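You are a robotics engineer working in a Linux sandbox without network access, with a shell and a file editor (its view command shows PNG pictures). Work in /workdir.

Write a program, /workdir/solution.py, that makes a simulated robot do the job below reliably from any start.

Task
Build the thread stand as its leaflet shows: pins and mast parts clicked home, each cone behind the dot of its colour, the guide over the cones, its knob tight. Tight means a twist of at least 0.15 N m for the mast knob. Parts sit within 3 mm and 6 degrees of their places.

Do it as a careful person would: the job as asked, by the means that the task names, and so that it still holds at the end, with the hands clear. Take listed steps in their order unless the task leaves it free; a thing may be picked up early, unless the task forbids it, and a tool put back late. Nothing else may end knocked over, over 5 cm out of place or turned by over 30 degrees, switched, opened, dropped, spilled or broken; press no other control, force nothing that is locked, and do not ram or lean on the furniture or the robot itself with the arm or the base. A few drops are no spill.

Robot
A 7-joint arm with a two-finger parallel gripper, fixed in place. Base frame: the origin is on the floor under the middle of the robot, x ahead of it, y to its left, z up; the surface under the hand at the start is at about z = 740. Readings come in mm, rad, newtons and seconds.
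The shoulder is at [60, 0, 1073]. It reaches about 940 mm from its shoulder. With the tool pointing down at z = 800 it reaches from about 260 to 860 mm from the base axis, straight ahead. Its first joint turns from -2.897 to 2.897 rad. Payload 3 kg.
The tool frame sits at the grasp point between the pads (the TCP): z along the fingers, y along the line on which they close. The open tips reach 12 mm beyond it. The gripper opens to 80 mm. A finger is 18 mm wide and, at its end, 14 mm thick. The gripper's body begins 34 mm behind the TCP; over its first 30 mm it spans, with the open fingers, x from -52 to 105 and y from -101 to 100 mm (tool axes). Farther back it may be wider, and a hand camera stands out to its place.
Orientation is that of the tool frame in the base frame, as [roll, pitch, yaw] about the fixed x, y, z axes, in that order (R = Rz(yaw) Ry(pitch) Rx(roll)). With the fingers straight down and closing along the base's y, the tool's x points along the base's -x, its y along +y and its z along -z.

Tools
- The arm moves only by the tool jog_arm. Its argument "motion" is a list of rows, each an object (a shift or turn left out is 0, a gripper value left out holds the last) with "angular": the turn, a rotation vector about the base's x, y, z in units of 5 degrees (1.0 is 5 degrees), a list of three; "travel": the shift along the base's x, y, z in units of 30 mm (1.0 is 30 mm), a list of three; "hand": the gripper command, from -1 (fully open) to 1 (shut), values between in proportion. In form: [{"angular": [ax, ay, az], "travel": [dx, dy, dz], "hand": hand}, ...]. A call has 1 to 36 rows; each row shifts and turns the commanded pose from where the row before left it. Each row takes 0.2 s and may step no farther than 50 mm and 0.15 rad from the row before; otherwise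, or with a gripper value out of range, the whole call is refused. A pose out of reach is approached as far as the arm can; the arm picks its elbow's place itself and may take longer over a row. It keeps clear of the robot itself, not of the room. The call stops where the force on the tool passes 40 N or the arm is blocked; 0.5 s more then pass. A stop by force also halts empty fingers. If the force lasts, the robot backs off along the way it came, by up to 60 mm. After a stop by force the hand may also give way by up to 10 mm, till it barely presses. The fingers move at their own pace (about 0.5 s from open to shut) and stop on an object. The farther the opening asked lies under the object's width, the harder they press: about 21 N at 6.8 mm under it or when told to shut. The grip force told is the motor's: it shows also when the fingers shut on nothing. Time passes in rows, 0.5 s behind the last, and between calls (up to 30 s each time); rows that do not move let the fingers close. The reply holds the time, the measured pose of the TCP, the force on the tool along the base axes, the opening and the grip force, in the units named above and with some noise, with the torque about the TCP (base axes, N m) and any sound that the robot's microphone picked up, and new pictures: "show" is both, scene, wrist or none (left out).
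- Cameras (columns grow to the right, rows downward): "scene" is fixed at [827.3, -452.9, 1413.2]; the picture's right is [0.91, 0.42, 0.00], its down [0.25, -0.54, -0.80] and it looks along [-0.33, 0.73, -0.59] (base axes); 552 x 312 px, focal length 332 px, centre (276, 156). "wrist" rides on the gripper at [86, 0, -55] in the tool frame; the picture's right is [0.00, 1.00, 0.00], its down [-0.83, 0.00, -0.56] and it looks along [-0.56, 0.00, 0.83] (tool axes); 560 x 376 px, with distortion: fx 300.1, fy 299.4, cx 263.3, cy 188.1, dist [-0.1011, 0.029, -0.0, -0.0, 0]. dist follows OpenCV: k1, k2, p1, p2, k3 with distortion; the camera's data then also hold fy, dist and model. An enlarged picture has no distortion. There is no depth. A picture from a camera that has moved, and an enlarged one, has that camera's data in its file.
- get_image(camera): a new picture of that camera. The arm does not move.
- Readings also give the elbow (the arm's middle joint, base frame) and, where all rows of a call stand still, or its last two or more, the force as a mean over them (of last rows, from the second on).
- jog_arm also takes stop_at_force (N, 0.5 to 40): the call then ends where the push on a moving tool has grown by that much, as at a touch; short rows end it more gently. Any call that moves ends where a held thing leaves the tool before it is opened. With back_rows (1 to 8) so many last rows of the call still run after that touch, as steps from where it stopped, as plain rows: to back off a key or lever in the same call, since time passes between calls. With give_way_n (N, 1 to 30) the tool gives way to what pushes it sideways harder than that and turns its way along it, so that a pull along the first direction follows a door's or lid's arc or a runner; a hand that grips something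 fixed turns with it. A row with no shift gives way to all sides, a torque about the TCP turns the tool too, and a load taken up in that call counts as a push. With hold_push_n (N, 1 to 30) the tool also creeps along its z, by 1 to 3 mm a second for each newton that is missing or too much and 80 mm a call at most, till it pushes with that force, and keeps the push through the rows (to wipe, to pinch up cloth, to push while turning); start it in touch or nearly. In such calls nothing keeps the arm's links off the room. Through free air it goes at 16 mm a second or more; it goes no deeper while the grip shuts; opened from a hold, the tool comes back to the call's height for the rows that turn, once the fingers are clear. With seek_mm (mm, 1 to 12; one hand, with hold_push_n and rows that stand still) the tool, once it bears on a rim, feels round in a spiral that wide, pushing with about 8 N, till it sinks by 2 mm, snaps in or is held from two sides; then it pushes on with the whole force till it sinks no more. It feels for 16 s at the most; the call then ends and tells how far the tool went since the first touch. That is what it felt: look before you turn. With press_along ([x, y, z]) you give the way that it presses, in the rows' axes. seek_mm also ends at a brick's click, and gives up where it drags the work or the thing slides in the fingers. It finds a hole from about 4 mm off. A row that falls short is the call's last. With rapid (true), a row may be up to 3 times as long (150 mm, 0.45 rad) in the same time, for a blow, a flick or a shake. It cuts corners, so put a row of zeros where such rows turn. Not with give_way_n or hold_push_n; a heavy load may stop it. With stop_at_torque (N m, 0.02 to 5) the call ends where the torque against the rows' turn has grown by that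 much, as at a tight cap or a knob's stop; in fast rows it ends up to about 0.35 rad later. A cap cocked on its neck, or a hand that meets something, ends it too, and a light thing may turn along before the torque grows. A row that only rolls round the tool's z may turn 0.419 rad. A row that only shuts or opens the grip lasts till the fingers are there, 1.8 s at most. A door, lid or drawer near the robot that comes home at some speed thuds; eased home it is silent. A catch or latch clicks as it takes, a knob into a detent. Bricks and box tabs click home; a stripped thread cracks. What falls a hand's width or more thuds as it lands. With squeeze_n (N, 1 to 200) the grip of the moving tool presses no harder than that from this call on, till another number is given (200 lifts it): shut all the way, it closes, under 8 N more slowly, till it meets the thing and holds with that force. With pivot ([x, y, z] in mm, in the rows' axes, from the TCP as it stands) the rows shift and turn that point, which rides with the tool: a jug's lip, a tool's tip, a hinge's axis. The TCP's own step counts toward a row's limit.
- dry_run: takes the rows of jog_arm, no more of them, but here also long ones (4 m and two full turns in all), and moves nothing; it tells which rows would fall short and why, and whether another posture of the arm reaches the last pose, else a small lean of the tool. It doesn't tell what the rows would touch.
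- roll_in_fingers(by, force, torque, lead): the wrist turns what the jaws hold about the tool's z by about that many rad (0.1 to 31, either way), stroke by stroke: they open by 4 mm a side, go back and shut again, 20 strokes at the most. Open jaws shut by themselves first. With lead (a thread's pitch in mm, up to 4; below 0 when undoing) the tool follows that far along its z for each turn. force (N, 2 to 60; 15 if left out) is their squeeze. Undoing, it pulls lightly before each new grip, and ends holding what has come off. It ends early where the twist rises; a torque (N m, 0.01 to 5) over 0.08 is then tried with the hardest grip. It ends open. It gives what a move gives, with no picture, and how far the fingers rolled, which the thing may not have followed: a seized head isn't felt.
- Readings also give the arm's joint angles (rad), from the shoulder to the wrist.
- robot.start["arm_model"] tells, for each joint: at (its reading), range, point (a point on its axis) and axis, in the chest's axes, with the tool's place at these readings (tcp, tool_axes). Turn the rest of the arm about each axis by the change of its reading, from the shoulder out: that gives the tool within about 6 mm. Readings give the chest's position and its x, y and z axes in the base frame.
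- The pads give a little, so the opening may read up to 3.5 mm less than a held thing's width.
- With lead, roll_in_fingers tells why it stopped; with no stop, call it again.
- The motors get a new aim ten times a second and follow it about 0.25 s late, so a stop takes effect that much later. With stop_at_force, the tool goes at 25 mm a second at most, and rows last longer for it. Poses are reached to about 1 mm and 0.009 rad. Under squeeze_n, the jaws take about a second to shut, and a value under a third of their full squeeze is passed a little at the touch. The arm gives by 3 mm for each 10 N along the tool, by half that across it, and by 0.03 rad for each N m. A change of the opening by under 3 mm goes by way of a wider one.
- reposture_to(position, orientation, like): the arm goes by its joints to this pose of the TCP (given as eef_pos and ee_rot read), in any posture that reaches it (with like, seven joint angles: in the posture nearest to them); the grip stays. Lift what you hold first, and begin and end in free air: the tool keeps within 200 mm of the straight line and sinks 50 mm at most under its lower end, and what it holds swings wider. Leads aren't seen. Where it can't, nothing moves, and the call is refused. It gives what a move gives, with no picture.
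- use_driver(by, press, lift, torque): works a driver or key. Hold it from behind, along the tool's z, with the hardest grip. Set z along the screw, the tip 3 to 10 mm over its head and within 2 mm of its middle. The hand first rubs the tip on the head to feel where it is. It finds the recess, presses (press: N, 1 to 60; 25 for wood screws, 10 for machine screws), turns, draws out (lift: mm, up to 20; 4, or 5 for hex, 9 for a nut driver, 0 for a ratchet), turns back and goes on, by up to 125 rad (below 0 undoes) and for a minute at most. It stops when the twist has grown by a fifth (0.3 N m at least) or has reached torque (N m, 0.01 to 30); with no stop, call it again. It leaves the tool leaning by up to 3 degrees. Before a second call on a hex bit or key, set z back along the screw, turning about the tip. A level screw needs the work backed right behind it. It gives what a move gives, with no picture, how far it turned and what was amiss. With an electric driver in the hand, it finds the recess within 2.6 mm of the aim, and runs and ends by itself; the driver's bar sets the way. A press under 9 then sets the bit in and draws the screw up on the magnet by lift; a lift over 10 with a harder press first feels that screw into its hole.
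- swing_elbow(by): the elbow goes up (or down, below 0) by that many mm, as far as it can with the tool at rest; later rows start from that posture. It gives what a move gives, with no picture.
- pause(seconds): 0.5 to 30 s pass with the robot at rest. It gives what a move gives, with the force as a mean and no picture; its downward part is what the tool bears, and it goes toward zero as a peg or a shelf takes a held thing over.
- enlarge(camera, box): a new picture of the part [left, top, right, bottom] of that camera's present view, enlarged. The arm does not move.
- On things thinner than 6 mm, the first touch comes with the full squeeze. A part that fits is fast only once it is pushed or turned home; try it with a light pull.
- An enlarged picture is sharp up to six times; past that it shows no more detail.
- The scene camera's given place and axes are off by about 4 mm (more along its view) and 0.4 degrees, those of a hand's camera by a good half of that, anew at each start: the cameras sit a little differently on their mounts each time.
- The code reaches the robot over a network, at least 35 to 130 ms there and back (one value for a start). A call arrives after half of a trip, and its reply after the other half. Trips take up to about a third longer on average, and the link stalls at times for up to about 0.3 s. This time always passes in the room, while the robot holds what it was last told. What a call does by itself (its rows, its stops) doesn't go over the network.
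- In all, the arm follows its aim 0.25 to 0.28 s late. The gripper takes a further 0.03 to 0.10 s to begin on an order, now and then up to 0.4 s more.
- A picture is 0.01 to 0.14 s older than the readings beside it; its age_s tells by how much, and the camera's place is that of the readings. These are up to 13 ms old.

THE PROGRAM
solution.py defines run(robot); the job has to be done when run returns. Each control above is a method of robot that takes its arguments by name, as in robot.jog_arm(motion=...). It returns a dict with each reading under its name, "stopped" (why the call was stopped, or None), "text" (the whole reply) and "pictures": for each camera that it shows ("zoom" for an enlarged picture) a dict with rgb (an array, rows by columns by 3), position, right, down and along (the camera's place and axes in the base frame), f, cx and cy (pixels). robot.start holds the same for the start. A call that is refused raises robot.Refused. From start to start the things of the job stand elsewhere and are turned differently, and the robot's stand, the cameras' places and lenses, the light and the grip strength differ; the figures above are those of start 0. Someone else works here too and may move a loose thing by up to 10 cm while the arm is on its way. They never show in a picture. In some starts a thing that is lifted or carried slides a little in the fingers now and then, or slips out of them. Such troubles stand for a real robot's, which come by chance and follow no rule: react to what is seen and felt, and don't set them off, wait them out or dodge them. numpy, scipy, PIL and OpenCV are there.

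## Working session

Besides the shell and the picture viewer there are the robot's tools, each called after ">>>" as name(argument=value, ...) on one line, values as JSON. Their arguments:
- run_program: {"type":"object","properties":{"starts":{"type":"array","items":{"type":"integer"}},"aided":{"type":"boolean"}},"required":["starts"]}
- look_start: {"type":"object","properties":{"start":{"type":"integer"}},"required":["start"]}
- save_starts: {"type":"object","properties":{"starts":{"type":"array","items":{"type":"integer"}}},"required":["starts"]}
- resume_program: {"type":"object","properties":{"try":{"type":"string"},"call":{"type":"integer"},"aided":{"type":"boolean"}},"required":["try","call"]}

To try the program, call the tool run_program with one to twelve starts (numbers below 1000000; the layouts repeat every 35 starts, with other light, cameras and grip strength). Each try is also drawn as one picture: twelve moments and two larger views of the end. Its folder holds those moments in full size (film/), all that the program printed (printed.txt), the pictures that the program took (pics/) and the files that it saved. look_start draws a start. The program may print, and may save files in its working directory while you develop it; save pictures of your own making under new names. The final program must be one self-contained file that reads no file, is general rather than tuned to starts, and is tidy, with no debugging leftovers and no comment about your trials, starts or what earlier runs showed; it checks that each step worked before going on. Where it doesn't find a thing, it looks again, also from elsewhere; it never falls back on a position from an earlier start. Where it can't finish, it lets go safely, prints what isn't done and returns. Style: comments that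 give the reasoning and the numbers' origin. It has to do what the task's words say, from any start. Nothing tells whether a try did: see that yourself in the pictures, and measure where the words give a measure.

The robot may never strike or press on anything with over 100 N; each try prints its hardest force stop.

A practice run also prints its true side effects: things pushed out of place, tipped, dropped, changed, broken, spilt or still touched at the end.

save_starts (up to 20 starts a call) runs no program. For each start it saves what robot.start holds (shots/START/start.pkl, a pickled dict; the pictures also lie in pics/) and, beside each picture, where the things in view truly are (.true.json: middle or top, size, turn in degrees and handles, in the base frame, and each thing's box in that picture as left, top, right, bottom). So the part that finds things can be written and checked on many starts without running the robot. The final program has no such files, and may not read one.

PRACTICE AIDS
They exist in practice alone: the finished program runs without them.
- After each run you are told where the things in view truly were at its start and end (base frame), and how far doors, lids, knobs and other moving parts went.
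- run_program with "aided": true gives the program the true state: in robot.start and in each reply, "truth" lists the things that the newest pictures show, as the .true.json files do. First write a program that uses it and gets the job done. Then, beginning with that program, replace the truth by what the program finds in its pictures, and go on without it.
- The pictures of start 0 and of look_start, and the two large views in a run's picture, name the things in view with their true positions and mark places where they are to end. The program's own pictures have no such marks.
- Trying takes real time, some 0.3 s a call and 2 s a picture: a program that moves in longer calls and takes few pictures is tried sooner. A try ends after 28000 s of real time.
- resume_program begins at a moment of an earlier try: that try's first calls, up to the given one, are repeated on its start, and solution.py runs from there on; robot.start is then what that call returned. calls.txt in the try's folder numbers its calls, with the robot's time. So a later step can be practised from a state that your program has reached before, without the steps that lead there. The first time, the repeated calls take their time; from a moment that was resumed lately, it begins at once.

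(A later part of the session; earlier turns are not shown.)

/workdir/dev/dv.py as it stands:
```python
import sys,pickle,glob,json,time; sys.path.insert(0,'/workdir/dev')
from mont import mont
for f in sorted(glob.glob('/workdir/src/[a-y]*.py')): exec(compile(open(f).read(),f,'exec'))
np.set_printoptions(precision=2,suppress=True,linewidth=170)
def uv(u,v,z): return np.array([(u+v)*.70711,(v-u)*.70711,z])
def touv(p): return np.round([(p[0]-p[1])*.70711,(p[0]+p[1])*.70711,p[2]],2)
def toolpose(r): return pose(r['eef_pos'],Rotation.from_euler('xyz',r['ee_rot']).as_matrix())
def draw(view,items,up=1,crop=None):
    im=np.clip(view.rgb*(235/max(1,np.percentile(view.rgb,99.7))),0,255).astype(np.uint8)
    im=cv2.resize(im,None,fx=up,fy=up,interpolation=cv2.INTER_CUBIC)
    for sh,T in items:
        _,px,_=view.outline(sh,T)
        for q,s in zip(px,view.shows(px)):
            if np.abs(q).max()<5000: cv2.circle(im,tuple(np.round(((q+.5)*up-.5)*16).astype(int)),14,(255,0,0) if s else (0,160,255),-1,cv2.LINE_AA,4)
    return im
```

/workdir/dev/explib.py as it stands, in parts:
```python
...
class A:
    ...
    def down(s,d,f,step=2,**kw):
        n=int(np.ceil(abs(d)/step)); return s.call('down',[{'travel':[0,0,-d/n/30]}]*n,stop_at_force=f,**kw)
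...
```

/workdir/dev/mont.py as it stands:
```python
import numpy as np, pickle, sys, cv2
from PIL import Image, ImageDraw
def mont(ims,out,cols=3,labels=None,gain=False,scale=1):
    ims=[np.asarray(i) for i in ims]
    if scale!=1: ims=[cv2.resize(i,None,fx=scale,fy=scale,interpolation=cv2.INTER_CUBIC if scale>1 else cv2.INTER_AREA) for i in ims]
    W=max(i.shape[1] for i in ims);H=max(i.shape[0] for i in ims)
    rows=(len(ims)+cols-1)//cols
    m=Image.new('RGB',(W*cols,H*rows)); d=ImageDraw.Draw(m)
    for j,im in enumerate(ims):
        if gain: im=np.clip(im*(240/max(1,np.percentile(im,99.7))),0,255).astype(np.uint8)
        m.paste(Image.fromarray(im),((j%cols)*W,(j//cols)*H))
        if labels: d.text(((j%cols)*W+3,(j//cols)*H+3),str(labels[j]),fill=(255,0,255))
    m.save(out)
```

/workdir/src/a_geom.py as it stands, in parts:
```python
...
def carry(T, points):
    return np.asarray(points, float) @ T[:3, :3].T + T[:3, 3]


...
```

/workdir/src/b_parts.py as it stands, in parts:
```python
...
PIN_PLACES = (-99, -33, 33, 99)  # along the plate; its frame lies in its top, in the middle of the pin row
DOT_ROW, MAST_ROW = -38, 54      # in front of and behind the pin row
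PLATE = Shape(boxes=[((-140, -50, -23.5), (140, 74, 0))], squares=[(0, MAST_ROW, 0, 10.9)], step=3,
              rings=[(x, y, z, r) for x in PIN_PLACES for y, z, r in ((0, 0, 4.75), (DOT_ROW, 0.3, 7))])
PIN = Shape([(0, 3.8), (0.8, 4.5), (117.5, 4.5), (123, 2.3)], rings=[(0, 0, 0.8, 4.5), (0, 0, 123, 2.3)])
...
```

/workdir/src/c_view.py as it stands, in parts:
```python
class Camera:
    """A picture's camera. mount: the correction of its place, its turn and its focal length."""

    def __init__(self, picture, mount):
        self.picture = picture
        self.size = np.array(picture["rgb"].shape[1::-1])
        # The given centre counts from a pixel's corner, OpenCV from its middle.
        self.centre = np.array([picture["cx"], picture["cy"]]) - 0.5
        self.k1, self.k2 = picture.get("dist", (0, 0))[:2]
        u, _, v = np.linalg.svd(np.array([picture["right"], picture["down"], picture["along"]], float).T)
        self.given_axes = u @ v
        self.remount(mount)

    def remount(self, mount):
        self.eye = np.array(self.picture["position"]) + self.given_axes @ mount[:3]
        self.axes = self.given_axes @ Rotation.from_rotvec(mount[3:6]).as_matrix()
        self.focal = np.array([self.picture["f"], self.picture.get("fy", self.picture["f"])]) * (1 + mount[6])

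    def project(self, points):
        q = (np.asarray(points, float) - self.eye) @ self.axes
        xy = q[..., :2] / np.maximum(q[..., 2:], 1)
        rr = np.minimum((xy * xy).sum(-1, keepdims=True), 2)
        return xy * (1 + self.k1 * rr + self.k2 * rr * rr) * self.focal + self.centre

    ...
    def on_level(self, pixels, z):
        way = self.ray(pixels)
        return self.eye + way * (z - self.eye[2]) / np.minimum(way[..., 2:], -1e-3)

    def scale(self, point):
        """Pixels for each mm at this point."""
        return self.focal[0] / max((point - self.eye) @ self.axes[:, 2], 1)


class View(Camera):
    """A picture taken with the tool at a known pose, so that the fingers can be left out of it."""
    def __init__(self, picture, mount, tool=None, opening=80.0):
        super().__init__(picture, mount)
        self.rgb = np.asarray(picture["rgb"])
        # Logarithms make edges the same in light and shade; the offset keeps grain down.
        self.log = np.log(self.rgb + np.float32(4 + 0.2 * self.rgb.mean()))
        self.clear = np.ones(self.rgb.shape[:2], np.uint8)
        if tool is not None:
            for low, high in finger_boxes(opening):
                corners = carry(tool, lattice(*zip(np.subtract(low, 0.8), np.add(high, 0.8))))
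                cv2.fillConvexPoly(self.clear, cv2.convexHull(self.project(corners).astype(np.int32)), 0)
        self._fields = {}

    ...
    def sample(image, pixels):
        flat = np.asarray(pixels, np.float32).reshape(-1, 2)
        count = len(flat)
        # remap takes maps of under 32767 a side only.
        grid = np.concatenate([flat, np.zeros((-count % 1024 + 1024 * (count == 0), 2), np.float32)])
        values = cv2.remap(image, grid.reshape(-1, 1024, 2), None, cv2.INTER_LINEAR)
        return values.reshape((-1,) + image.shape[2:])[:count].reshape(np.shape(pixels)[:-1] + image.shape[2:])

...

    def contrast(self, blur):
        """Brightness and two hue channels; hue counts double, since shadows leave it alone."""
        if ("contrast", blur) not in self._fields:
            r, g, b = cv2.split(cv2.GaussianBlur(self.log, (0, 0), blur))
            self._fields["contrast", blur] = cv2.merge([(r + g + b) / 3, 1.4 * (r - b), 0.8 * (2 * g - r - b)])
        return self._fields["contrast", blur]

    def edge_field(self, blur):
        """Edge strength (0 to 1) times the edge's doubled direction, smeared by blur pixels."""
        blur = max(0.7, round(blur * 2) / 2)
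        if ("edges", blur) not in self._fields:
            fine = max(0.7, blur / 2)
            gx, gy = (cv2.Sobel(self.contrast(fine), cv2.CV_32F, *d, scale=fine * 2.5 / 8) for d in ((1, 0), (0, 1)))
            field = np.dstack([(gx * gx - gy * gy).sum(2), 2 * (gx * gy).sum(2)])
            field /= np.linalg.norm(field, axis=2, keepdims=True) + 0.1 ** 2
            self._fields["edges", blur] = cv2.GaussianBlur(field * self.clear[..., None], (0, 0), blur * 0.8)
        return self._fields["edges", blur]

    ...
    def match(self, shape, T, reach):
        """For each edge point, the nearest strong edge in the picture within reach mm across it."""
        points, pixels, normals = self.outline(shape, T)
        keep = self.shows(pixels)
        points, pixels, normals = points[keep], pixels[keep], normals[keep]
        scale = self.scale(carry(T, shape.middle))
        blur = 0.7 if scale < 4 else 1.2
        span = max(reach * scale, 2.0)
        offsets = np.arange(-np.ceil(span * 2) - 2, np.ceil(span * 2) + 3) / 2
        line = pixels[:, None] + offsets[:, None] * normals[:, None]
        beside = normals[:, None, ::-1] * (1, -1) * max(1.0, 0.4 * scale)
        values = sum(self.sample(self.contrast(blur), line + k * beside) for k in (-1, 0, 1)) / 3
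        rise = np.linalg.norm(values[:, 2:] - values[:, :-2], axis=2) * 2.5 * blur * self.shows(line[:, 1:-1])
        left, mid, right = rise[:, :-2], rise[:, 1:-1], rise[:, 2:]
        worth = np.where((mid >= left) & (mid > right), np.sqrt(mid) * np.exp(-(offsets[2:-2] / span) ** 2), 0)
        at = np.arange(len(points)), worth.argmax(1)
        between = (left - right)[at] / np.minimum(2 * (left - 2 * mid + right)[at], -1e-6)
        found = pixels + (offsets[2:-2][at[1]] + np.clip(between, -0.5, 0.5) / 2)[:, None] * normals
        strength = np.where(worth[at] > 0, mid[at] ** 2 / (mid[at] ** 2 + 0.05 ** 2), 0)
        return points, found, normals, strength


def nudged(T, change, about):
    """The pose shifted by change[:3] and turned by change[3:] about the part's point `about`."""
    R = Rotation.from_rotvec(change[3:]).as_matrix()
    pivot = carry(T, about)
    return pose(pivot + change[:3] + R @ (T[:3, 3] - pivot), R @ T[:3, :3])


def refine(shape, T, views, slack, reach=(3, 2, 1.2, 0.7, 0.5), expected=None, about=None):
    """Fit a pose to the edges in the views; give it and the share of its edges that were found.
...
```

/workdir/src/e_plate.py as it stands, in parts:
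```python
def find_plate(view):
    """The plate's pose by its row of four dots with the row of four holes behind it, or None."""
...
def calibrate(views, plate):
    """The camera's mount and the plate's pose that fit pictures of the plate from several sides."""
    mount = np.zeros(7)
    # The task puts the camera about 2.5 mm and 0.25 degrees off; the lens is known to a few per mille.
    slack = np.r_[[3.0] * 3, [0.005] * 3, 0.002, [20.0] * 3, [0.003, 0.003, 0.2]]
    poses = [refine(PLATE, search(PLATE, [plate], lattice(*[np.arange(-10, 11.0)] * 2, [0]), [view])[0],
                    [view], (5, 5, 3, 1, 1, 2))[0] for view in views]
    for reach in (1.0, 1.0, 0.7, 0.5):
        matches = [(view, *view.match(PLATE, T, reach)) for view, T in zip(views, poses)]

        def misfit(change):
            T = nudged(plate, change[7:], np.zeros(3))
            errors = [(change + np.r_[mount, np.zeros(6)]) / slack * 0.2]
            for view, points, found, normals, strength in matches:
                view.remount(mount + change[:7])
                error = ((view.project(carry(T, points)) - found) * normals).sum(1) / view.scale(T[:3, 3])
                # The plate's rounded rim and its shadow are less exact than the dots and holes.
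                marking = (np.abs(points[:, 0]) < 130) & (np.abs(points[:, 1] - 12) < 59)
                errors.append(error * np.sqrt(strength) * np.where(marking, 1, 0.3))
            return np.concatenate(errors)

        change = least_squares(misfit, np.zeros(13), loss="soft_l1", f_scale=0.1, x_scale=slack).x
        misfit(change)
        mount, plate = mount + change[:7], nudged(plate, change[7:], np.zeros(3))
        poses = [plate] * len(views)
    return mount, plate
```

View /workdir/pics/a.png

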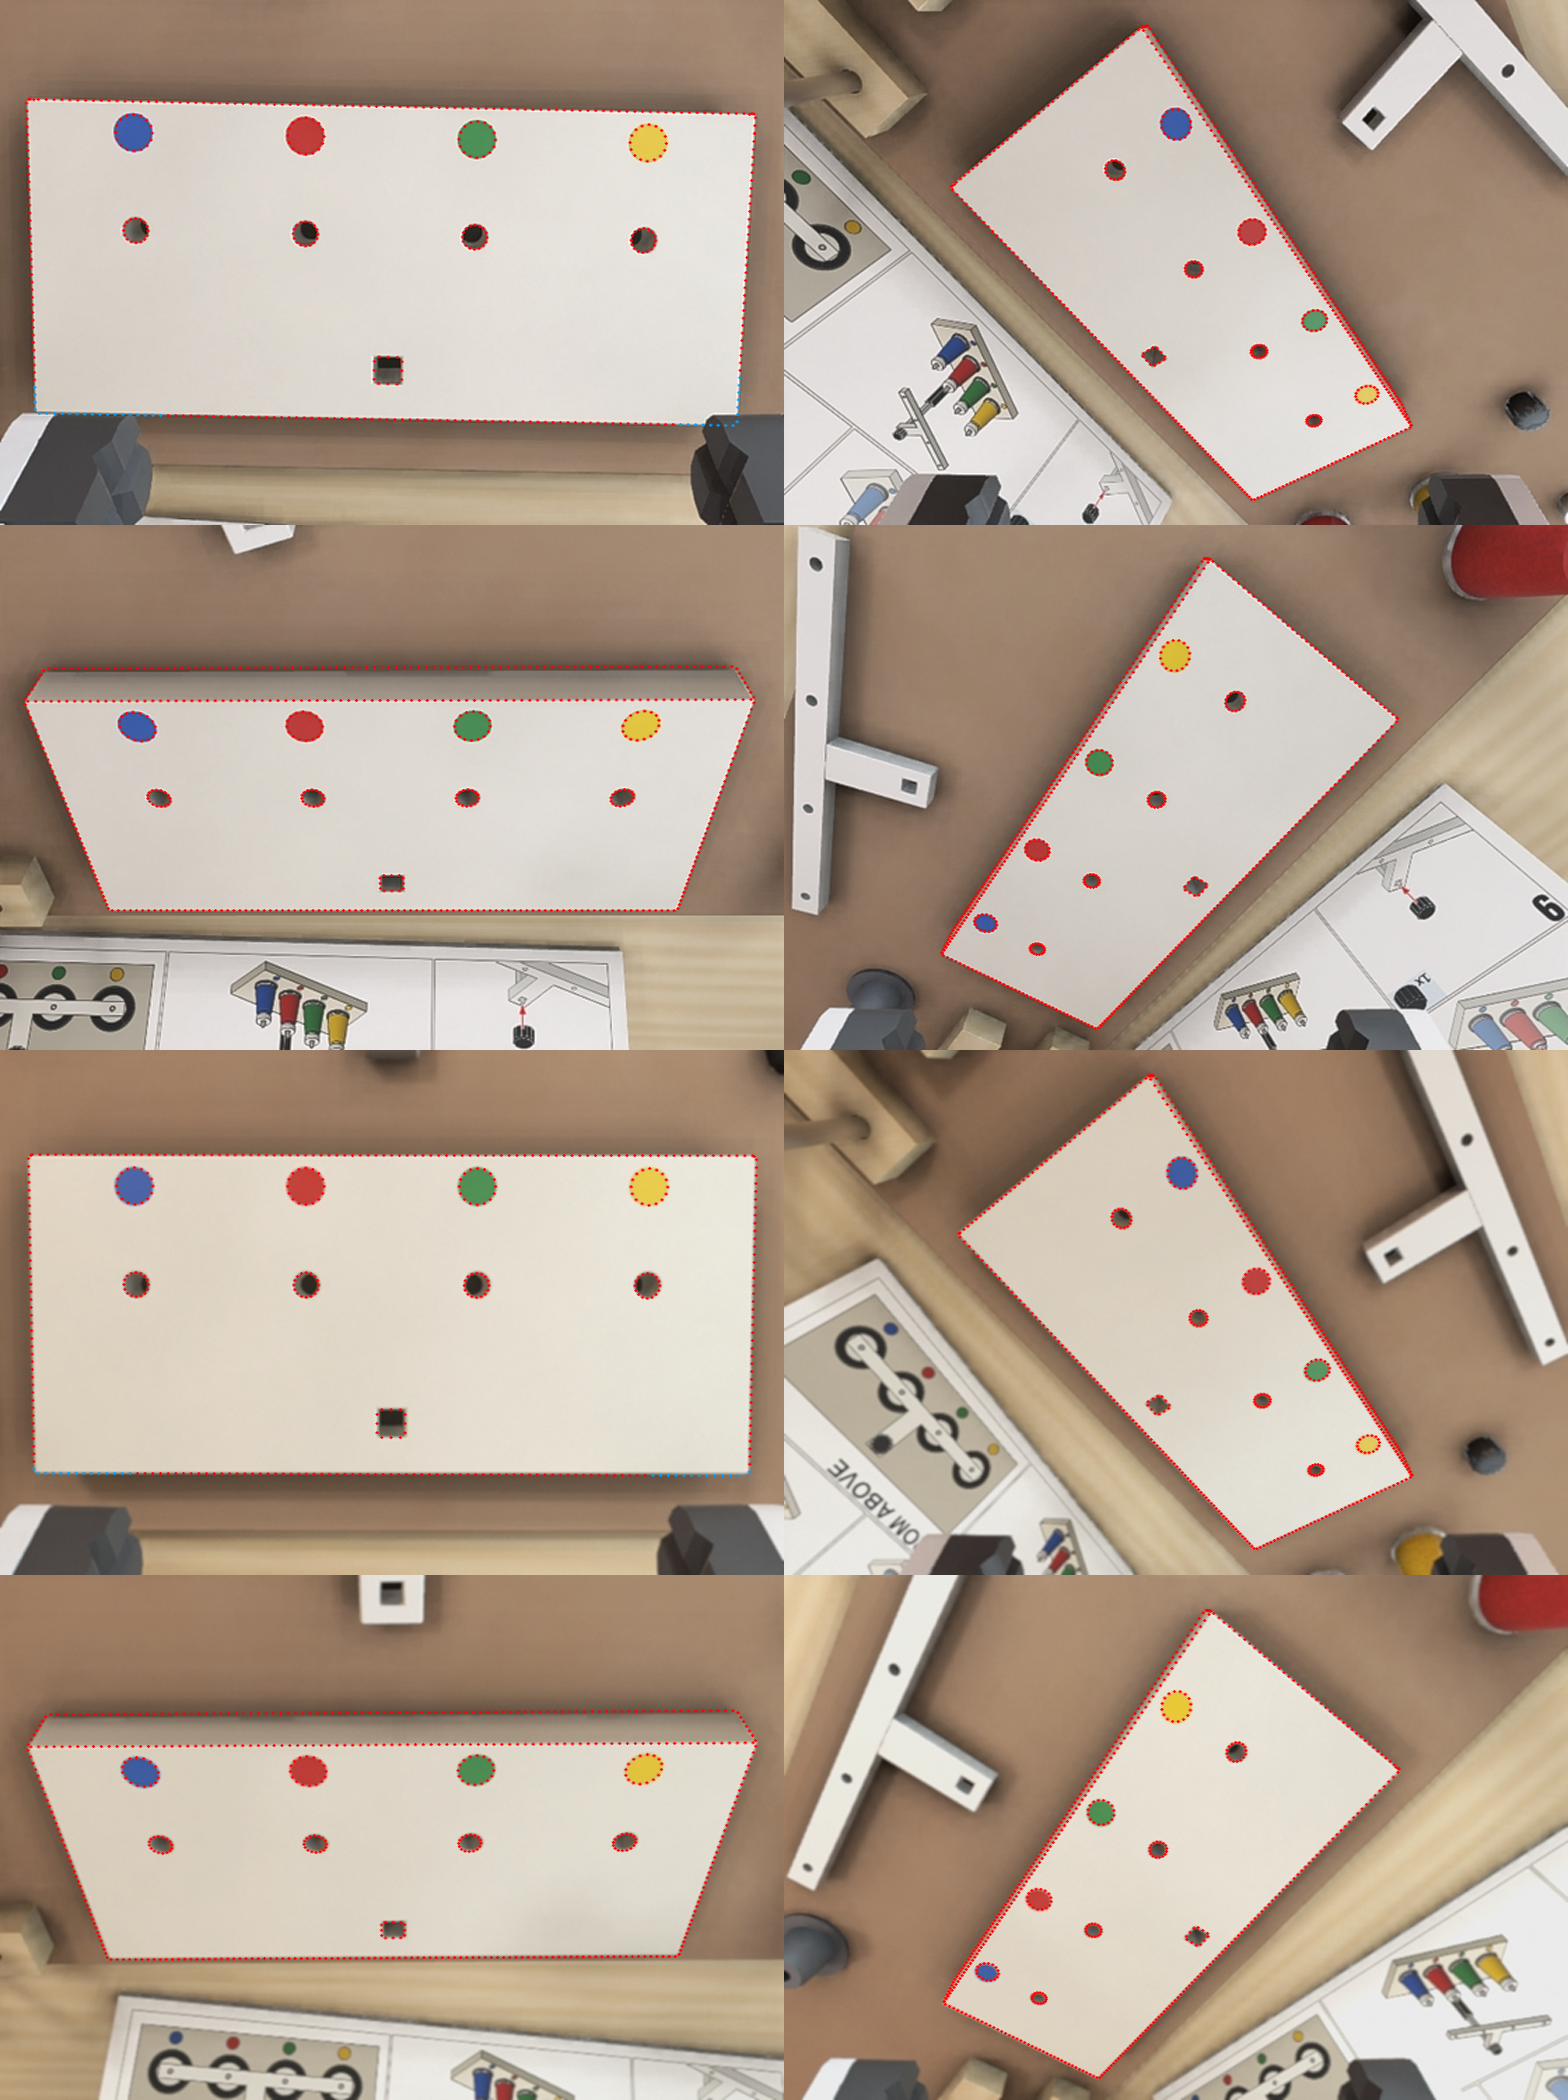

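```bash
cd /workdir; cat > /tmp/a.py <<'E'
exec(open('/workdir/dev/dv.py').read())
for s in (0,10,11,53):
    L=pickle.load(open(f'runs/010_start{s}/log.pkl','rb'))
    print(s,{k:v for k,v in L['log'][0][1].items() if k in('f','fy','cx','cy','dist','age_s')})
    for tag,p,T,o in L['log']:
        c=Camera(p,np.zeros(7))
        print('   ',tag,carry(np.linalg.inv(T),c.eye),T[:3,:3].T@c.axes[:,2]*57.3,T[:3,:3].T@c.axes[:,0]*57.3,p['age_s'],p['f'],p.get('fy'),p['cx'],p['cy'],p['rgb'].shape)
E
python3 /tmp/a.py
```

```text
0 {'f': 300.1, 'cx': 263.3, 'cy': 188.1, 'fy': 299.4, 'dist': array([-0.1 ,  0.03, -0.  , -0.  ,  0.  ]), 'age_s': 0.032}
    first [ 85.72   0.   -54.64] [-32.16   0.02  47.42] [ 0.06 57.3   0.02] 0.032 300.1 299.4 263.3 188.1 (376, 560, 3)
    cal [ 86.01   0.06 -54.05] [-32.17   0.08  47.42] [ 0.01 57.3  -0.09] 0.053 463.8 None 273.5 173.2 (375, 560, 3)
    cal [ 85.82   0.59 -54.43] [-32.21   0.07  47.39] [ 0.06 57.3  -0.04] 0.048 367.8 None 314.3 232.5 (375, 560, 3)
    cal [ 86.32  -0.08 -54.9 ] [-32.15   0.09  47.43] [ 0.11 57.3  -0.03] 0.049 544.6 None 277.0 201.3 (375, 560, 3)
    cal [ 85.8   -0.74 -53.62] [-32.13  -0.    47.45] [ 0.02 57.3   0.02] 0.041 368.9 None 248.0 228.4 (375, 560, 3)
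    survey [ 86.28   0.03 -54.25] [-32.19   0.08  47.41] [ 0.04 57.3  -0.07] 0.046 300.1 299.4 263.3 188.1 (376, 560, 3)
    survey [ 86.52   0.21 -54.  ] [-32.28  -0.    47.34] [ 0.04 57.3   0.03] 0.03 300.1 299.4 263.3 188.1 (376, 560, 3)
    survey [ 86.88  -0.29 -54.22] [-32.22  -0.09  47.38] [-0.06 57.3   0.06] 0.034 300.1 299.4 263.3 188.1 (376, 560, 3)
    survey [ 86.31   0.11 -54.15] [-32.22  -0.02  47.38] [ 0.1  57.3   0.09] 0.048 300.1 299.4 263.3 188.1 (376, 560, 3)
    survey [ 86.34   1.04 -53.89] [-32.22  -0.14  47.38] [-0.01 57.3   0.16] 0.043 300.1 299.4 263.3 188.1 (376, 560, 3)
    survey [ 85.98   0.13 -53.68] [-32.18   0.03  47.41] [ 0.03 57.3  -0.01] 0.024 300.1 299.4 263.3 188.1 (376, 560, 3)
10 {'f': 300.1, 'cx': 263.3, 'cy': 188.1, 'fy': 299.4, 'dist': array([-0.1 ,  0.03, -0.  , -0.  ,  0.  ]), 'age_s': 0.024}
    first [ 86.     0.13 -54.66] [-32.26   0.08  47.35] [ 0.15 57.3  -0.  ] 0.024 300.1 299.4 263.3 188.1 (376, 560, 3)
    cal [ 85.98   0.02 -54.18] [-32.23  -0.02  47.38] [ 0.08 57.3   0.07] 0.015 493.1 None 303.5 141.4 (375, 560, 3)
    cal [ 86.18   0.52 -54.57] [-32.28   0.    47.34] [-0.03 57.3  -0.02] 0.036 373.3 None 309.1 222.0 (375, 560, 3)
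    cal [ 85.97  -0.32 -54.8 ] [-32.14   0.2   47.44] [ 0.2  57.3  -0.11] 0.021 545.3 None 285.7 206.2 (375, 560, 3)
    cal [ 85.8   -0.52 -53.9 ] [-32.24   0.19  47.37] [ 0.25 57.3  -0.07] 0.039 366.7 None 246.2 230.8 (375, 560, 3)
    survey [ 86.18  -0.32 -54.31] [-32.19   0.09  47.4 ] [ 0.03 57.3  -0.09] 0.023 300.1 299.4 263.3 188.1 (376, 560, 3)
    survey [ 86.14  -0.14 -54.19] [-32.23   0.1   47.38] [ 0.08 57.3  -0.07] 0.022 300.1 299.4 263.3 188.1 (376, 560, 3)
    survey [ 86.46   0.03 -54.22] [-32.11  -0.26  47.46] [-0.1  57.3   0.25] 0.041 300.1 299.4 263.3 188.1 (376, 560, 3)
    survey [ 86.01  -0.52 -54.31] [-32.22   0.08  47.38] [ 0.09 57.3  -0.04] 0.029 300.1 299.4 263.3 188.1 (376, 560, 3)
    survey [ 85.98  -0.55 -54.01] [-32.26   0.03  47.35] [ 0.09 57.3   0.03] 0.016 300.1 299.4 263.3 188.1 (376, 560, 3)
    survey [ 86.36   0.27 -54.15] [-32.36   0.09  47.29] [ 0.13 57.3  -0.02] 0.037 300.1 299.4 263.3 188.1 (376, 560, 3)
11 {'f': 300.1, 'cx': 263.3, 'cy': 188.1, 'fy': 299.4, 'dist': array([-0.1 ,  0.03, -0.  , -0.  ,  0.  ]), 'age_s': 0.11}
    first [ 86.2    0.14 -53.87] [-32.23  -0.05  47.38] [ 0.06 57.3   0.1 ] 0.11 300.1 299.4 263.3 188.1 (376, 560, 3)
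    cal [ 85.94   0.34 -54.05] [-32.22   0.03  47.39] [ 0.07 57.3   0.01] 0.123 463.9 None 281.7 177.9 (375, 560, 3)
    cal [ 85.83   0.74 -54.92] [-32.18  -0.07  47.41] [-0.03 57.3   0.06] 0.114 366.5 None 313.8 229.5 (375, 560, 3)
    cal [ 85.88   0.3  -54.92] [-32.16   0.09  47.42] [ 0.11 57.3  -0.03] 0.127 545.8 None 280.9 204.8 (375, 560, 3)
    cal [ 86.5   -0.31 -54.17] [-32.31   0.02  47.33] [ 0.04 57.3   0.  ] 0.131 368.8 None 246.3 228.7 (375, 560, 3)
    survey [ 85.92   0.23 -53.95] [-32.23   0.01  47.38] [ 0.03 57.3   0.  ] 0.14 300.1 299.4 263.3 188.1 (376, 560, 3)
    survey [ 86.     0.67 -54.39] [-32.21  -0.05  47.39] [ 0.01 57.3   0.07] 0.118 300.1 299.4 263.3 188.1 (376, 560, 3)
    survey [ 86.07   0.15 -54.26] [-32.25  -0.14  47.37] [-0.02 57.3   0.15] 0.141 300.1 299.4 263.3 188.1 (376, 560, 3)
    survey [ 85.73   0.27 -54.34] [-32.17   0.01  47.41] [ 0.06 57.3   0.03] 0.113 300.1 299.4 263.3 188.1 (376, 560, 3)
    survey [ 85.67   0.41 -54.05] [-32.17  -0.06  47.42] [-0.03 57.3   0.04] 0.127 300.1 299.4 263.3 188.1 (376, 560, 3)
    survey [ 85.92   0.82 -54.15] [-32.32  -0.02  47.32] [ 0.09 57.3   0.09] 0.114 300.1 299.4 263.3 188.1 (376, 560, 3)
53 {'f': 300.1, 'cx': 263.3, 'cy': 188.1, 'fy': 299.4, 'dist': array([-0.1 ,  0.03, -0.  , -0.  ,  0.  ]), 'age_s': 0.032}
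    first [ 85.53   0.74 -54.03] [-32.23  -0.11  47.37] [-0.05 57.3   0.1 ] 0.032 300.1 299.4 263.3 188.1 (376, 560, 3)
    cal [ 85.17   0.77 -54.28] [-32.23  -0.08  47.38] [ 0.01 57.3   0.1 ] 0.041 461.9 None 280.9 176.5 (375, 560, 3)
    cal [ 84.81   0.2  -54.76] [-32.15  -0.06  47.43] [-0.14 57.3  -0.02] 0.036 368.9 None 309.9 228.8 (375, 560, 3)
    cal [ 85.51   0.58 -54.49] [-32.21   0.06  47.39] [ 0.1 57.3  0. ] 0.023 546.8 None 283.5 201.2 (375, 560, 3)
    cal [ 85.86   0.02 -54.88] [-32.24   0.13  47.37] [ 0.12 57.3  -0.08] 0.042 368.6 None 247.8 228.7 (375, 560, 3)
    survey [ 85.51   0.61 -54.31] [-32.23   0.02  47.38] [-0.02 57.3  -0.04] 0.053 300.1 299.4 263.3 188.1 (376, 560, 3)
    survey [ 85.5    1.03 -53.93] [-32.28  -0.05  47.34] [-0.05 57.3   0.03] 0.029 300.1 299.4 263.3 188.1 (376, 560, 3)
    survey [ 85.41   0.39 -54.34] [-32.21  -0.12  47.39] [-0.08 57.3   0.09] 0.026 300.1 299.4 263.3 188.1 (376, 560, 3)
    survey [ 85.2    0.69 -54.59] [-32.25  -0.01  47.36] [-0.03 57.3  -0.02] 0.051 300.1 299.4 263.3 188.1 (376, 560, 3)
    survey [ 85.64   0.71 -54.68] [-32.2   -0.01  47.4 ] [-0.   57.3   0.01] 0.047 300.1 299.4 263.3 188.1 (376, 560, 3)
    survey [ 85.66   0.6  -54.52] [-32.24  -0.05  47.37] [ 0.03 57.3   0.09] 0.023 300.1 299.4 263.3 188.1 (376, 560, 3)
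```

```bash
cd /workdir; cat > /tmp/a.py <<'E'
exec(open('/workdir/dev/dv.py').read())
for s in range(20):
    S=pickle.load(open(f'shots/{s}/start.pkl','rb')); p=S['pictures']['wrist'];q=S['pictures']['scene']
    print(s,p['f'],p['fy'],p['cx'],p['cy'],p['dist'][:2]*100,q['f'],end=' | ')
print()
for s in (0,10,11,53):
    L=pickle.load(open(f'runs/010_start{s}/log.pkl','rb'))
    P=find_plate(View(L['log'][0][1],np.zeros(7),*L['log'][0][2:]))
    views=[View(p,np.zeros(7),T,o) for tag,p,T,o in L['log'] if tag=='cal']
    m,P=calibrate(views,P)
    M=[]
    for v in views:
        Q,q=refine(PLATE,P,[v],(5,5,5,1,1,2)); pts,found,n,st=v.match(PLATE,Q,.5)
        mk=(np.abs(pts[:, 0]) < 130) & (np.abs(pts[:, 1] - 12) < 59)
        M.append((v,pts,found,n,st,mk))
    def res(x,mask):
        x=x*mask
        T=nudged(P,x[7:13],np.zeros(3)); E=[]
        for v,pts,found,n,st,mk in M:
            v.remount(m+x[:7])
            q=(carry(T,pts)-v.eye)@v.axes; xy=q[:,:2]/q[:,2:]; rr=(xy*xy).sum(1,keepdims=True)
            xy=xy*(1+x[13]*rr)*[1,1+x[14]]+x[15:17]
            px=xy*v.focal+v.centre
            E.append(((px-found)*n).sum(1)/v.scale(T[:3,3])*np.sqrt(st)*np.where(mk,1,.5))
        return np.concatenate(E+[x*1e-3])
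    for name,free in (('base',[]),('nof',None),('k1',[13]),('fy',[14]),('c',[15,16]),('all',[13,14,15,16])):
        mask=np.r_[np.ones(13),np.zeros(4)]
        if free is None: mask[6]=0; m0=m.copy(); m[6]=0
        else: mask[free]=1
        r=least_squares(res,np.zeros(17),args=(mask,),loss='soft_l1',f_scale=.1,x_scale=np.r_[[3]*3,[.005]*4,[3]*3,[.005]*7])
        x=r.x*mask
        print(s,name,round(r.cost,2),(m+x[:7])*[1,1,1,57,57,57,100],P[:3,3]+x[7:10],x[13:]*[100,100,300,300])
        if free is None: m=m0
E
python3 /tmp/a.py
```

```text
0 300.1 299.4 263.3 188.1 [-10.11   2.9 ] 332.4 | 1 300.1 299.4 263.3 188.1 [-10.11   2.9 ] 428.6 | 2 300.1 299.4 263.3 188.1 [-10.11   2.9 ] 320.2 | 3 300.1 299.4 263.3 188.1 [-10.11   2.9 ] 313.5 | 4 300.1 299.4 263.3 188.1 [-10.11   2.9 ] 324.7 | 5 300.1 299.4 263.3 188.1 [-10.11   2.9 ] 344.2 | 6 300.1 299.4 263.3 188.1 [-10.11   2.9 ] 347.9 | 7 300.1 299.4 263.3 188.1 [-10.11   2.9 ] 326.4 | 8 300.1 299.4 263.3 188.1 [-10.11   2.9 ] 388.0 | 9 300.1 299.4 263.3 188.1 [-10.11   2.9 ] 428.6 | 10 300.1 299.4 263.3 188.1 [-10.11   2.9 ] 321.8 | 11 300.1 299.4 263.3 188.1 [-10.11   2.9 ] 428.6 | 12 300.1 299.4 263.3 188.1 [-10.11   2.9 ] 328.0 | 13 300.1 299.4 263.3 188.1 [-10.11   2.9 ] 318.1 | 14 300.1 299.4 263.3 188.1 [-10.11   2.9 ] 284.7 | 15 300.1 299.4 263.3 188.1 [-10.11   2.9 ] 327.7 | 16 300.1 299.4 263.3 188.1 [-10.11   2.9 ] 428.6 | 17 300.1 299.4 263.3 188.1 [-10.11   2.9 ] 313.1 | 18 300.1 299.4 263.3 188.1 [-10.11   2.9 ] 393.0 | 19 300.1 299.4 263.3 188.1 [-10.11   2.9 ] 292.6 | 
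0 base 10.97 [ 0.13  1.4   0.59 -0.03 -0.28  0.12 -0.27] [488.3  380.15 772.29] [0. 0. 0. 0.]
0 nof 11.06 [ 0.12  1.3  -0.21 -0.06 -0.27  0.11  0.  ] [488.32 380.17 772.35] [0. 0. 0. 0.]
0 k1 10.97 [ 0.13  1.4   0.65 -0.03 -0.28  0.12 -0.29] [488.3  380.15 772.29] [-0.07  0.    0.    0.  ]
0 fy 10.56 [ 0.13  2.31  2.26  0.17 -0.28  0.16 -0.68] [488.3  380.14 771.88] [-0.   -0.26  0.    0.  ]
0 c 10.84 [ 0.3   1.41  0.33 -0.11 -0.22  0.18 -0.19] [488.28 380.15 772.26] [ 0.   -0.    0.49  0.43]
0 all 10.1 [ 0.25  2.78  2.81  0.06 -0.2   0.19 -0.7 ] [488.28 380.14 771.65] [-0.55 -0.39  0.55  1.22]
10 base 12.19 [-0.13 -2.02  3.41 -0.18 -0.1  -0.38  0.07] [524.64 486.17 772.41] [0. 0. 0. 0.]
10 nof 12.2 [-0.14 -2.    3.63 -0.17 -0.1  -0.38  0.  ] [524.64 486.17 772.4 ] [0. 0. 0. 0.]
10 k1 12.18 [-0.17 -2.03  3.58 -0.18 -0.09 -0.39  0.05] [524.65 486.18 772.41] [-0.17  0.    0.    0.  ]
10 fy 12.02 [-0.08 -1.28  4.66 -0.02 -0.11 -0.37 -0.25] [524.64 486.18 772.14] [ 0.   -0.19  0.    0.  ]
10 c 12.1 [ 0.14 -2.03  3.7  -0.11 -0.07 -0.32 -0.03] [524.63 486.19 772.45] [-0.    0.    0.46 -0.38]
10 all 11.91 [ 0.06 -1.24  5.16  0.   -0.06 -0.35 -0.35] [524.64 486.2  772.15] [-0.38 -0.2   0.39 -0.07]
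11 base 26.66 [ 0.24 -1.78 -0.3  -0.18 -0.43  0.08  1.53] [664.68 -77.65 773.82] [0. 0. 0. 0.]
11 nof 27.84 [ 0.23 -1.24  4.06 -0.02 -0.43  0.06  0.  ] [664.55 -77.64 773.54] [0. 0. 0. 0.]
11 k1 26.65 [ 0.25 -1.8  -0.07 -0.18 -0.43  0.07  1.48] [664.68 -77.64 773.82] [-0.2  0.   0.   0. ]
11 fy 26.61 [ 0.29 -2.17 -0.83 -0.26 -0.44  0.09  1.65] [664.67 -77.65 773.96] [0.  0.1 0.  0. ]
11 c 26.64 [ 0.44 -1.81 -0.33 -0.17 -0.39  0.15  1.54] [664.68 -77.62 773.82] [ 0.   -0.    0.43 -0.06]
11 all 26.57 [ 0.51 -2.37 -0.83 -0.22 -0.41  0.16  1.64] [664.69 -77.62 774.02] [-0.02  0.14  0.37 -0.47]
53 base 20.39 [-0.26 -1.56 -3.29 -0.19  0.04  0.14  0.61] [ 565.28 -126.62  772.83] [0. 0. 0. 0.]
53 nof 20.65 [-0.28 -1.35 -1.52 -0.13  0.04  0.13  0.  ] [ 565.23 -126.62  772.7 ] [0. 0. 0. 0.]
53 k1 20.39 [-0.26 -1.57 -3.28 -0.19  0.04  0.14  0.6 ] [ 565.28 -126.62  772.83] [-0.02  0.    0.    0.  ]
53 fy 20.38 [-0.26 -1.42 -3.07 -0.16  0.04  0.14  0.55] [ 565.29 -126.62  772.78] [ 0.   -0.04  0.    0.  ]
53 c 20.25 [-0.46 -1.51 -3.53 -0.3  -0.03  0.07  0.68] [ 565.26 -126.65  772.8 ] [ 0.    0.   -0.59  0.65]
53 all 20.23 [-0.46 -1.21 -3.   -0.25 -0.04  0.07  0.56] [ 565.26 -126.65  772.69] [-0.13 -0.08 -0.6   0.76]
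```

```bash
cd /workdir; cat > /tmp/a.py <<'E'
exec(open('/workdir/dev/dv.py').read())
for s in (0,10,11,53):
    L=pickle.load(open(f'runs/010_start{s}/log.pkl','rb'))
    P=find_plate(View(L['log'][0][1],np.zeros(7),*L['log'][0][2:]))
    views=[View(p,np.zeros(7),T,o) for tag,p,T,o in L['log'] if tag=='cal']
    m,P=calibrate(views,P); m[6]=0
    print(s,repr(views[0].picture['right']),[float(x) for x in views[0].picture['position']])
    for v in views:
        v.remount(m)
        Q,q=refine(PLATE,P,[v],(9,9,9,3,3,3)); pts,found,n,st=v.match(PLATE,Q,.5)
        mk=(np.abs(pts[:, 0]) < 130) & (np.abs(pts[:, 1] - 12) < 59)
        e=((v.project(carry(Q,pts))-found)*n).sum(1)/v.scale(Q[:3,3])
        print('   ',np.median(abs(e[mk])).round(3),np.median(abs(e[~mk])).round(3),P[:3,:3].T@(Q[:3,3]-P[:3,3]),P[:3,:3].T@Rotation.from_matrix(Q[:3,:3]@P[:3,:3].T).as_rotvec(degrees=True),round(q,2))
        # per feature offsets
        out=[]
        for c in [(x,y) for y in (-38,0) for x in PIN_PLACES]+[(0,54)]:
            k=np.linalg.norm(pts[:,:2]-c,axis=1)<9
            w=carry(np.linalg.inv(Q),v.on_level(found[k],Q[2,3]+pts[k,2].mean()))[:,:2]
            out.append(np.r_[w.mean(0)-pts[k,:2].mean(0),(np.linalg.norm(w-c,axis=1)-np.linalg.norm(pts[k,:2]-c,axis=1)).mean()])
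        if v is views[0]: print(np.array(out).T)
E
python3 /tmp/a.py
```

```text
0 array([-0.71,  0.7 ,  0.  ]) [485.6, 375.8, 1021.7]
    0.203 0.04 [ 0.14  0.06 -0.76] [ 0.1   0.04 -0.02] 0.9
[[-0.11 -0.05  0.03  0.07 -0.21 -0.22  0.07  0.01 -0.06]
 [ 0.    0.01  0.02  0.01 -0.05 -0.04 -0.06 -0.04  0.03]
 [ 0.18  0.24  0.15  0.21  0.12  0.07  0.05  0.14 -0.09]]
    0.105 0.117 [-0.14  0.15 -0.55] [ 0.13  0.04 -0.03] 0.83
    0.084 0.035 [ 0.02  0.35 -0.37] [ 0.11 -0.01  0.01] 0.79
    0.121 0.104 [ 0.15  0.21 -0.82] [ 0.05 -0.04 -0.01] 0.88
10 array([-0.72,  0.69,  0.01]) [491.2, 469.1, 1043.5]
    0.18 0.052 [ 0.07 -0.08  0.16] [-0.15  0.08 -0.03] 0.9
[[-0.07  0.06  0.14  0.18 -0.18 -0.11  0.04  0.03  0.02]
 [ 0.02  0.02  0.02  0.03  0.02  0.03  0.04 -0.01 -0.01]
 [ 0.24  0.28  0.18  0.26  0.16  0.08  0.05  0.15  0.02]]
    0.175 0.103 [ 0.18 -0.01  0.1 ] [0.16 0.12 0.  ] 0.91
    0.118 0.089 [-0.16 -0.1  -0.  ] [ 0.08 -0.15 -0.06] 0.77
    0.103 0.098 [-0.    0.08 -0.21] [ 0.01 -0.1  -0.03] 0.95
11 array([-0.,  1.,  0.]) [661.3, -74.8, 1029.0]
    0.115 0.021 [-0.06 -0.18  2.66] [-0.17 -0.15  0.11] 0.93
[[ 0.24  0.04  0.07  0.28  0.12 -0.19  0.11  0.24 -0.02]
 [ 0.13  0.07 -0.   -0.05 -0.02 -0.02 -0.03 -0.04  0.  ]
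 [ 0.    0.05 -0.01  0.08 -0.1  -0.16 -0.14 -0.05 -0.34]]
    0.27 0.133 [ 1.4  -0.29  2.77] [-0.01  0.26 -0.15] 0.71
    0.186 0.042 [-0.26 -2.6   2.44] [-0.13 -0.07  0.  ] 0.77
    0.377 0.144 [-1.25 -0.83  3.13] [ 0.14 -0.39 -0.18] 0.76
53 array([-0.,  1., -0.]) [561.3, -125.5, 1022.1]
    0.092 0.024 [-0.02 -0.09  0.84] [-0.1   0.03 -0.01] 0.93
[[ 0.02  0.03  0.04  0.07 -0.05 -0.18  0.13  0.04 -0.05]
 [ 0.07  0.05  0.03  0.02 -0.02 -0.02 -0.02 -0.03  0.03]
 [-0.01  0.02 -0.07  0.02 -0.13 -0.22 -0.15 -0.1  -0.31]]
    0.331 0.136 [0.63 0.06 1.  ] [-0.14  0.21 -0.02] 0.67
    0.19 0.047 [-0.01 -1.12  1.05] [-0.04  0.01  0.01] 0.74
    0.411 0.151 [-0.62 -0.36  1.2 ] [ 0.25 -0.16 -0.01] 0.76
```

```bash
cd /workdir; python3 - <<'E'
s=open('src/c_view.py').read()
s=s.replace('''        # Logarithms make edges the same in light and shade; the offset keeps grain down.
        self.log = np.log(self.rgb + np.float32(4 + 0.2 * self.rgb.mean()))
''','''        # Edges count by their ratio, the same in light and shade; the offset keeps grain down.
        self.lifted = self.rgb + np.float32(4 + 0.2 * self.rgb.mean())
''')
s=s.replace('''    def contrast(self, blur):
        """Brightness and two hue channels; hue counts double, since shadows leave it alone."""
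        if ("contrast", blur) not in self._fields:
            r, g, b = cv2.split(cv2.GaussianBlur(self.log, (0, 0), blur))
            self._fields["contrast", blur] = cv2.merge([(r + g + b) / 3, 1.4 * (r - b), 0.8 * (2 * g - r - b)])
        return self._fields["contrast", blur]
''','''    def smooth(self, blur):
        if ("smooth", blur) not in self._fields:
            self._fields["smooth", blur] = cv2.GaussianBlur(self.lifted, (0, 0), blur)
        return self._fields["smooth", blur]
''')
s=s.replace('''            gx, gy = (cv2.Sobel(self.contrast(fine), cv2.CV_32F, *d, scale=fine * 2.5 / 8) for d in ((1, 0), (0, 1)))
''','''            image = np.log(self.smooth(fine)) @ CONTRAST
            gx, gy = (cv2.Sobel(image, cv2.CV_32F, *way, scale=fine * 2.5 / 8) for way in ((1, 0), (0, 1)))
''')
s=s.replace('''        values = sum(self.sample(self.contrast(blur), line + k * beside) for k in (-1, 0, 1)) / 3
''','''        values = sum(self.sample(self.smooth(blur), line + k * beside) for k in (-1, 0, 1))
        # One divisor for each line: a logarithm would shift a blurred edge to its dark side.
        values = values / (values.mean(1, keepdims=True) + 1) @ CONTRAST
''')
s=s.replace('''class Camera:''','''# Brightness and two hue channels; hue counts double, since shadows leave it alone.
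CONTRAST = np.float32([[1 / 3, 1.4, -0.8], [1 / 3, 0, 1.6], [1 / 3, -1.4, -0.8]])


class Camera:''',1)
open('src/c_view.py','w').write(s)
E
python3 /tmp/a.py
```

```text
0 array([-0.71,  0.7 ,  0.  ]) [485.6, 375.8, 1021.7]
    0.283 0.068 [ 0.06  0.11 -0.74] [ 0.05 -0.01 -0.01] 0.83
[[-0.09  0.01  0.11  0.2  -0.16 -0.14  0.09  0.13 -0.05]
 [ 0.   -0.02 -0.03 -0.02 -0.05 -0.05 -0.07 -0.07  0.02]
 [ 0.37  0.36  0.3   0.36  0.24  0.2   0.18  0.22  0.05]]
    0.184 0.154 [-0.1   0.09 -0.57] [ 0.14  0.05 -0.03] 0.82
    0.15 0.028 [ 0.01  0.4  -0.39] [ 0.08 -0.02  0.02] 0.76
    0.129 0.123 [ 0.15  0.24 -0.94] [ 0.08 -0.07 -0.03] 0.88
10 array([-0.72,  0.69,  0.01]) [491.2, 469.1, 1043.5]
    0.27 0.051 [ 0.04 -0.04 -0.01] [-0.18  0.05 -0.03] 0.84
[[-0.08  0.07  0.19  0.28 -0.17 -0.08  0.07  0.09  0.02]
 [-0.02 -0.    0.    0.02 -0.01 -0.01  0.01 -0.01  0.01]
 [ 0.42  0.36  0.34  0.35  0.24  0.18  0.16  0.24  0.13]]
    0.231 0.097 [ 0.12  0.07 -0.19] [0.23 0.14 0.03] 0.87
    0.213 0.056 [-0.15 -0.   -0.09] [ 0.02 -0.15 -0.07] 0.73
    0.183 0.101 [ 0.05  0.17 -0.44] [ 0.05 -0.11 -0.05] 0.92
11 array([-0.,  1.,  0.]) [661.3, -74.8, 1029.0]
    0.194 0.063 [-0.07 -0.25  3.1 ] [-0.09 -0.11  0.12] 0.9
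[[ 0.17  0.06  0.1   0.32  0.04 -0.15  0.1   0.25 -0.02]
 [ 0.1   0.06 -0.   -0.03 -0.01 -0.01 -0.01 -0.02  0.05]
 [ 0.21  0.23  0.2   0.27  0.09  0.06  0.05  0.09 -0.15]]
    0.136 0.118 [ 1.57 -1.04  3.53] [ 0.25  0.12 -0.08] 0.75
    0.112 0.043 [-0.39 -2.95  2.72] [-0.02 -0.07  0.04] 0.76
    0.136 0.095 [-1.46 -1.22  3.97] [ 0.01 -0.22 -0.15] 0.76
53 array([-0.,  1., -0.]) [561.3, -125.5, 1022.1]
    0.166 0.033 [-0.02 -0.12  1.16] [ 0.05  0.03 -0.02] 0.92
[[-0.03 -0.01  0.04  0.12 -0.11 -0.17  0.08  0.07 -0.07]
 [ 0.05  0.04  0.03  0.02 -0.01 -0.03 -0.03 -0.03  0.03]
 [ 0.22  0.22  0.15  0.22  0.04 -0.02  0.03  0.06 -0.1 ]]
    0.177 0.098 [ 0.76 -0.56  1.67] [ 0.12  0.05 -0.03] 0.77
    0.106 0.041 [-0.05 -1.33  1.28] [ 0.09 -0.04 -0.03] 0.76
    0.137 0.104 [-0.73 -0.62  1.95] [-0.03 -0.03 -0.01] 0.77
```

```bash
cd /workdir; python3 - <<'E'
s=open('src/c_view.py').read()
s=s.replace('''mount: the correction of its place, its turn and its focal length."""''','''mount: the correction of its place and its turn, in its own axes."""''')
s=s.replace('''        self.k1, self.k2 =''','''        self.focal = np.array([picture["f"], picture.get("fy", picture["f"])])
        self.k1, self.k2 =''')
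s=s.replace('''        self.focal = np.array([self.picture["f"], self.picture.get("fy", self.picture["f"])]) * (1 + mount[6])
''','')
open('src/c_view.py','w').write(s)
s=open('src/b_parts.py').read()
s=s.replace("((0, 0, 4.75), (DOT_ROW, 0.3, 7))","((0, 0, 4.85), (DOT_ROW, 0.6, 7.25))")
open('src/b_parts.py','w').write(s)
s=open('src/e_plate.py').read()
s=s.replace("mount = np.zeros(7)","mount = np.zeros(6)").replace("; the lens is known to a few per mille.","; the plate lies level.").replace("[0.005] * 3, 0.002, ","[0.005] * 3, ")
s=s.replace("change[7:]","change[6:]").replace("change[:7]","change[:6]").replace("np.zeros(13)","np.zeros(12)").replace("f_scale=0.1","f_scale=0.4").replace("/ slack * 0.2]","/ slack * 0.5]")
open('src/e_plate.py','w').write(s)
E
sed -i 's/np.zeros(7)/np.zeros(6)/' src/d_arm.py dev/collect.py
sed -i 's/np.zeros(7)/np.zeros(6)/g; s/; m\[6\]=0/; print(m*[1,1,1,57,57,57],P[:3,3],bearing(P[:3,0]),angle(P[:3,2],Z))/' /tmp/a.py; python3 /tmp/a.py
```

```text
[-0.05  1.13 -0.29 -0.1  -0.24 -0.  ] [488.3  380.14 772.35] -44.87683366707622 0.028228278429694602
0 array([-0.71,  0.7 ,  0.  ]) [485.6, 375.8, 1021.7]
    0.113 0.066 [ 0.12  0.09 -0.24] [-0.05  0.04 -0.02] 0.92
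[[-0.09 -0.02  0.04  0.06 -0.22 -0.19  0.04  0.04 -0.11]
 [ 0.01 -0.01 -0.01  0.01 -0.06 -0.05 -0.08 -0.07  0.01]
 [ 0.09  0.09  0.04  0.11  0.15  0.1   0.09  0.13  0.04]]
    0.093 0.17 [ 0.03 -0.   -0.24] [ 0.14  0.09 -0.03] 0.85
    0.079 0.031 [0.03 0.07 0.03] [ 0.04 -0.03  0.02] 0.81
    0.105 0.13 [-0.02  0.08 -0.48] [-0.02 -0.09 -0.03] 0.9
[ 0.14 -2.16  3.65 -0.2  -0.15 -0.39] [524.63 486.15 772.38] -44.489116867057135 0.03335728133161197
10 array([-0.72,  0.69,  0.01]) [491.2, 469.1, 1043.5]
    0.116 0.058 [ 0.12 -0.   -0.06] [-0.37  0.09 -0.03] 0.93
[[-0.09  0.01  0.09  0.13 -0.23 -0.13 -0.01  0.   -0.05]
 [-0.01 -0.   -0.01  0.   -0.   -0.01 -0.01 -0.03 -0.02]
 [ 0.15  0.11  0.07  0.1   0.14  0.09  0.06  0.13  0.13]]
    0.105 0.088 [ 0.    0.11 -0.23] [ 0.13  0.12 -0.  ] 0.9
    0.101 0.057 [-0.1   0.07 -0.15] [-0.05 -0.12 -0.06] 0.79
    0.112 0.095 [ 0.1   0.18 -0.45] [-0.1  -0.11 -0.04] 0.95
[-0.05 -1.29  3.89 -0.01 -0.39  0.03] [664.46 -77.69 773.44] -90.01368003210595 0.30304832092999595
11 array([-0.,  1.,  0.]) [661.3, -74.8, 1029.0]
    0.101 0.061 [-0.01 -0.1  -0.41] [-0.41 -0.09  0.12] 0.94
[[ 0.15  0.02  0.07  0.31  0.01 -0.19  0.07  0.24 -0.05]
 [ 0.09  0.04 -0.01 -0.05 -0.02 -0.02 -0.02 -0.04 -0.  ]
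 [-0.05 -0.03 -0.06  0.01 -0.03 -0.05 -0.05 -0.02 -0.15]]
    0.208 0.111 [ 0.16 -0.01  0.36] [ 0.21 -0.   -0.08] 0.74
    0.113 0.038 [-0.32 -0.5   0.03] [-0.3  -0.06  0.03] 0.79
    0.266 0.092 [-0.03 -0.18  0.6 ] [-0.02 -0.16 -0.22] 0.75
[-0.36 -1.78 -1.82 -0.19  0.05  0.1 ] [ 565.11 -126.64  772.68] -89.85695248931434 0.1712081468617157
53 array([-0.,  1., -0.]) [561.3, -125.5, 1022.1]
    0.1 0.027 [ 0.03 -0.05 -0.29] [-0.17  0.09 -0.03] 0.95
[[-0.03 -0.    0.01  0.05 -0.13 -0.18  0.07  0.04 -0.09]
 [ 0.05  0.04  0.03  0.03 -0.03 -0.04 -0.03 -0.04 -0.  ]
 [-0.04 -0.04 -0.12 -0.03 -0.06 -0.12 -0.07 -0.02 -0.1 ]]
    0.245 0.093 [ 0.16 -0.13  0.23] [ 0.11  0.05 -0.  ] 0.74
    0.109 0.038 [-0.05 -0.25  0.13] [-0.11 -0.02 -0.01] 0.77
    0.263 0.107 [-0.16 -0.13  0.34] [ 0.05 -0.07 -0.06] 0.74
```

```bash
cd /workdir; ls shots/11 shots/11/pics; python3 - <<'E'
import json,glob
for s in (0,10,11,16,18):
    for f in glob.glob(f'shots/{s}/pics/*.true.json'):
        J=json.load(open(f)); J=J if isinstance(J,list) else J.get('things',J)
        for t in J:
            if 'plate' in t['name'] or 'board' in t['name']: print(s,t)
E
cat > /tmp/b.py <<'E'
exec(open('/workdir/dev/dv.py').read())
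ims=[]
for s in (10,11,53):
    L=pickle.load(open(f'runs/010_start{s}/log.pkl','rb'))
    P=find_plate(View(L['log'][0][1],np.zeros(6),*L['log'][0][2:]))
    views=[View(p,np.zeros(6),T,o) for tag,p,T,o in L['log'] if tag=='cal']
    m,P=calibrate(views,P)
    v=views[1]
    Q,q=refine(PLATE,P,[v],(9,9,9,3,3,3)); pts,found,n,st=v.match(PLATE,Q,.5)
    im=draw(v,[(PLATE,Q)],8)
    for c in [(99,-38),(99,0),(-33,-38),(-33,0),(0,54)]:
        u=((v.project(carry(Q,[*c,0]))+.5)*8).astype(int); ims.append(im[u[1]-130:u[1]+130,u[0]-130:u[0]+130])
mont(ims,'pics/a.png',5)
E
python3 /tmp/b.py
```

```text
shots/11:
pics
start.pkl

shots/11/pics:
000_scene.json
000_scene.png
000_scene.true.json
000_wrist.json
000_wrist.png
000_wrist.true.json
```

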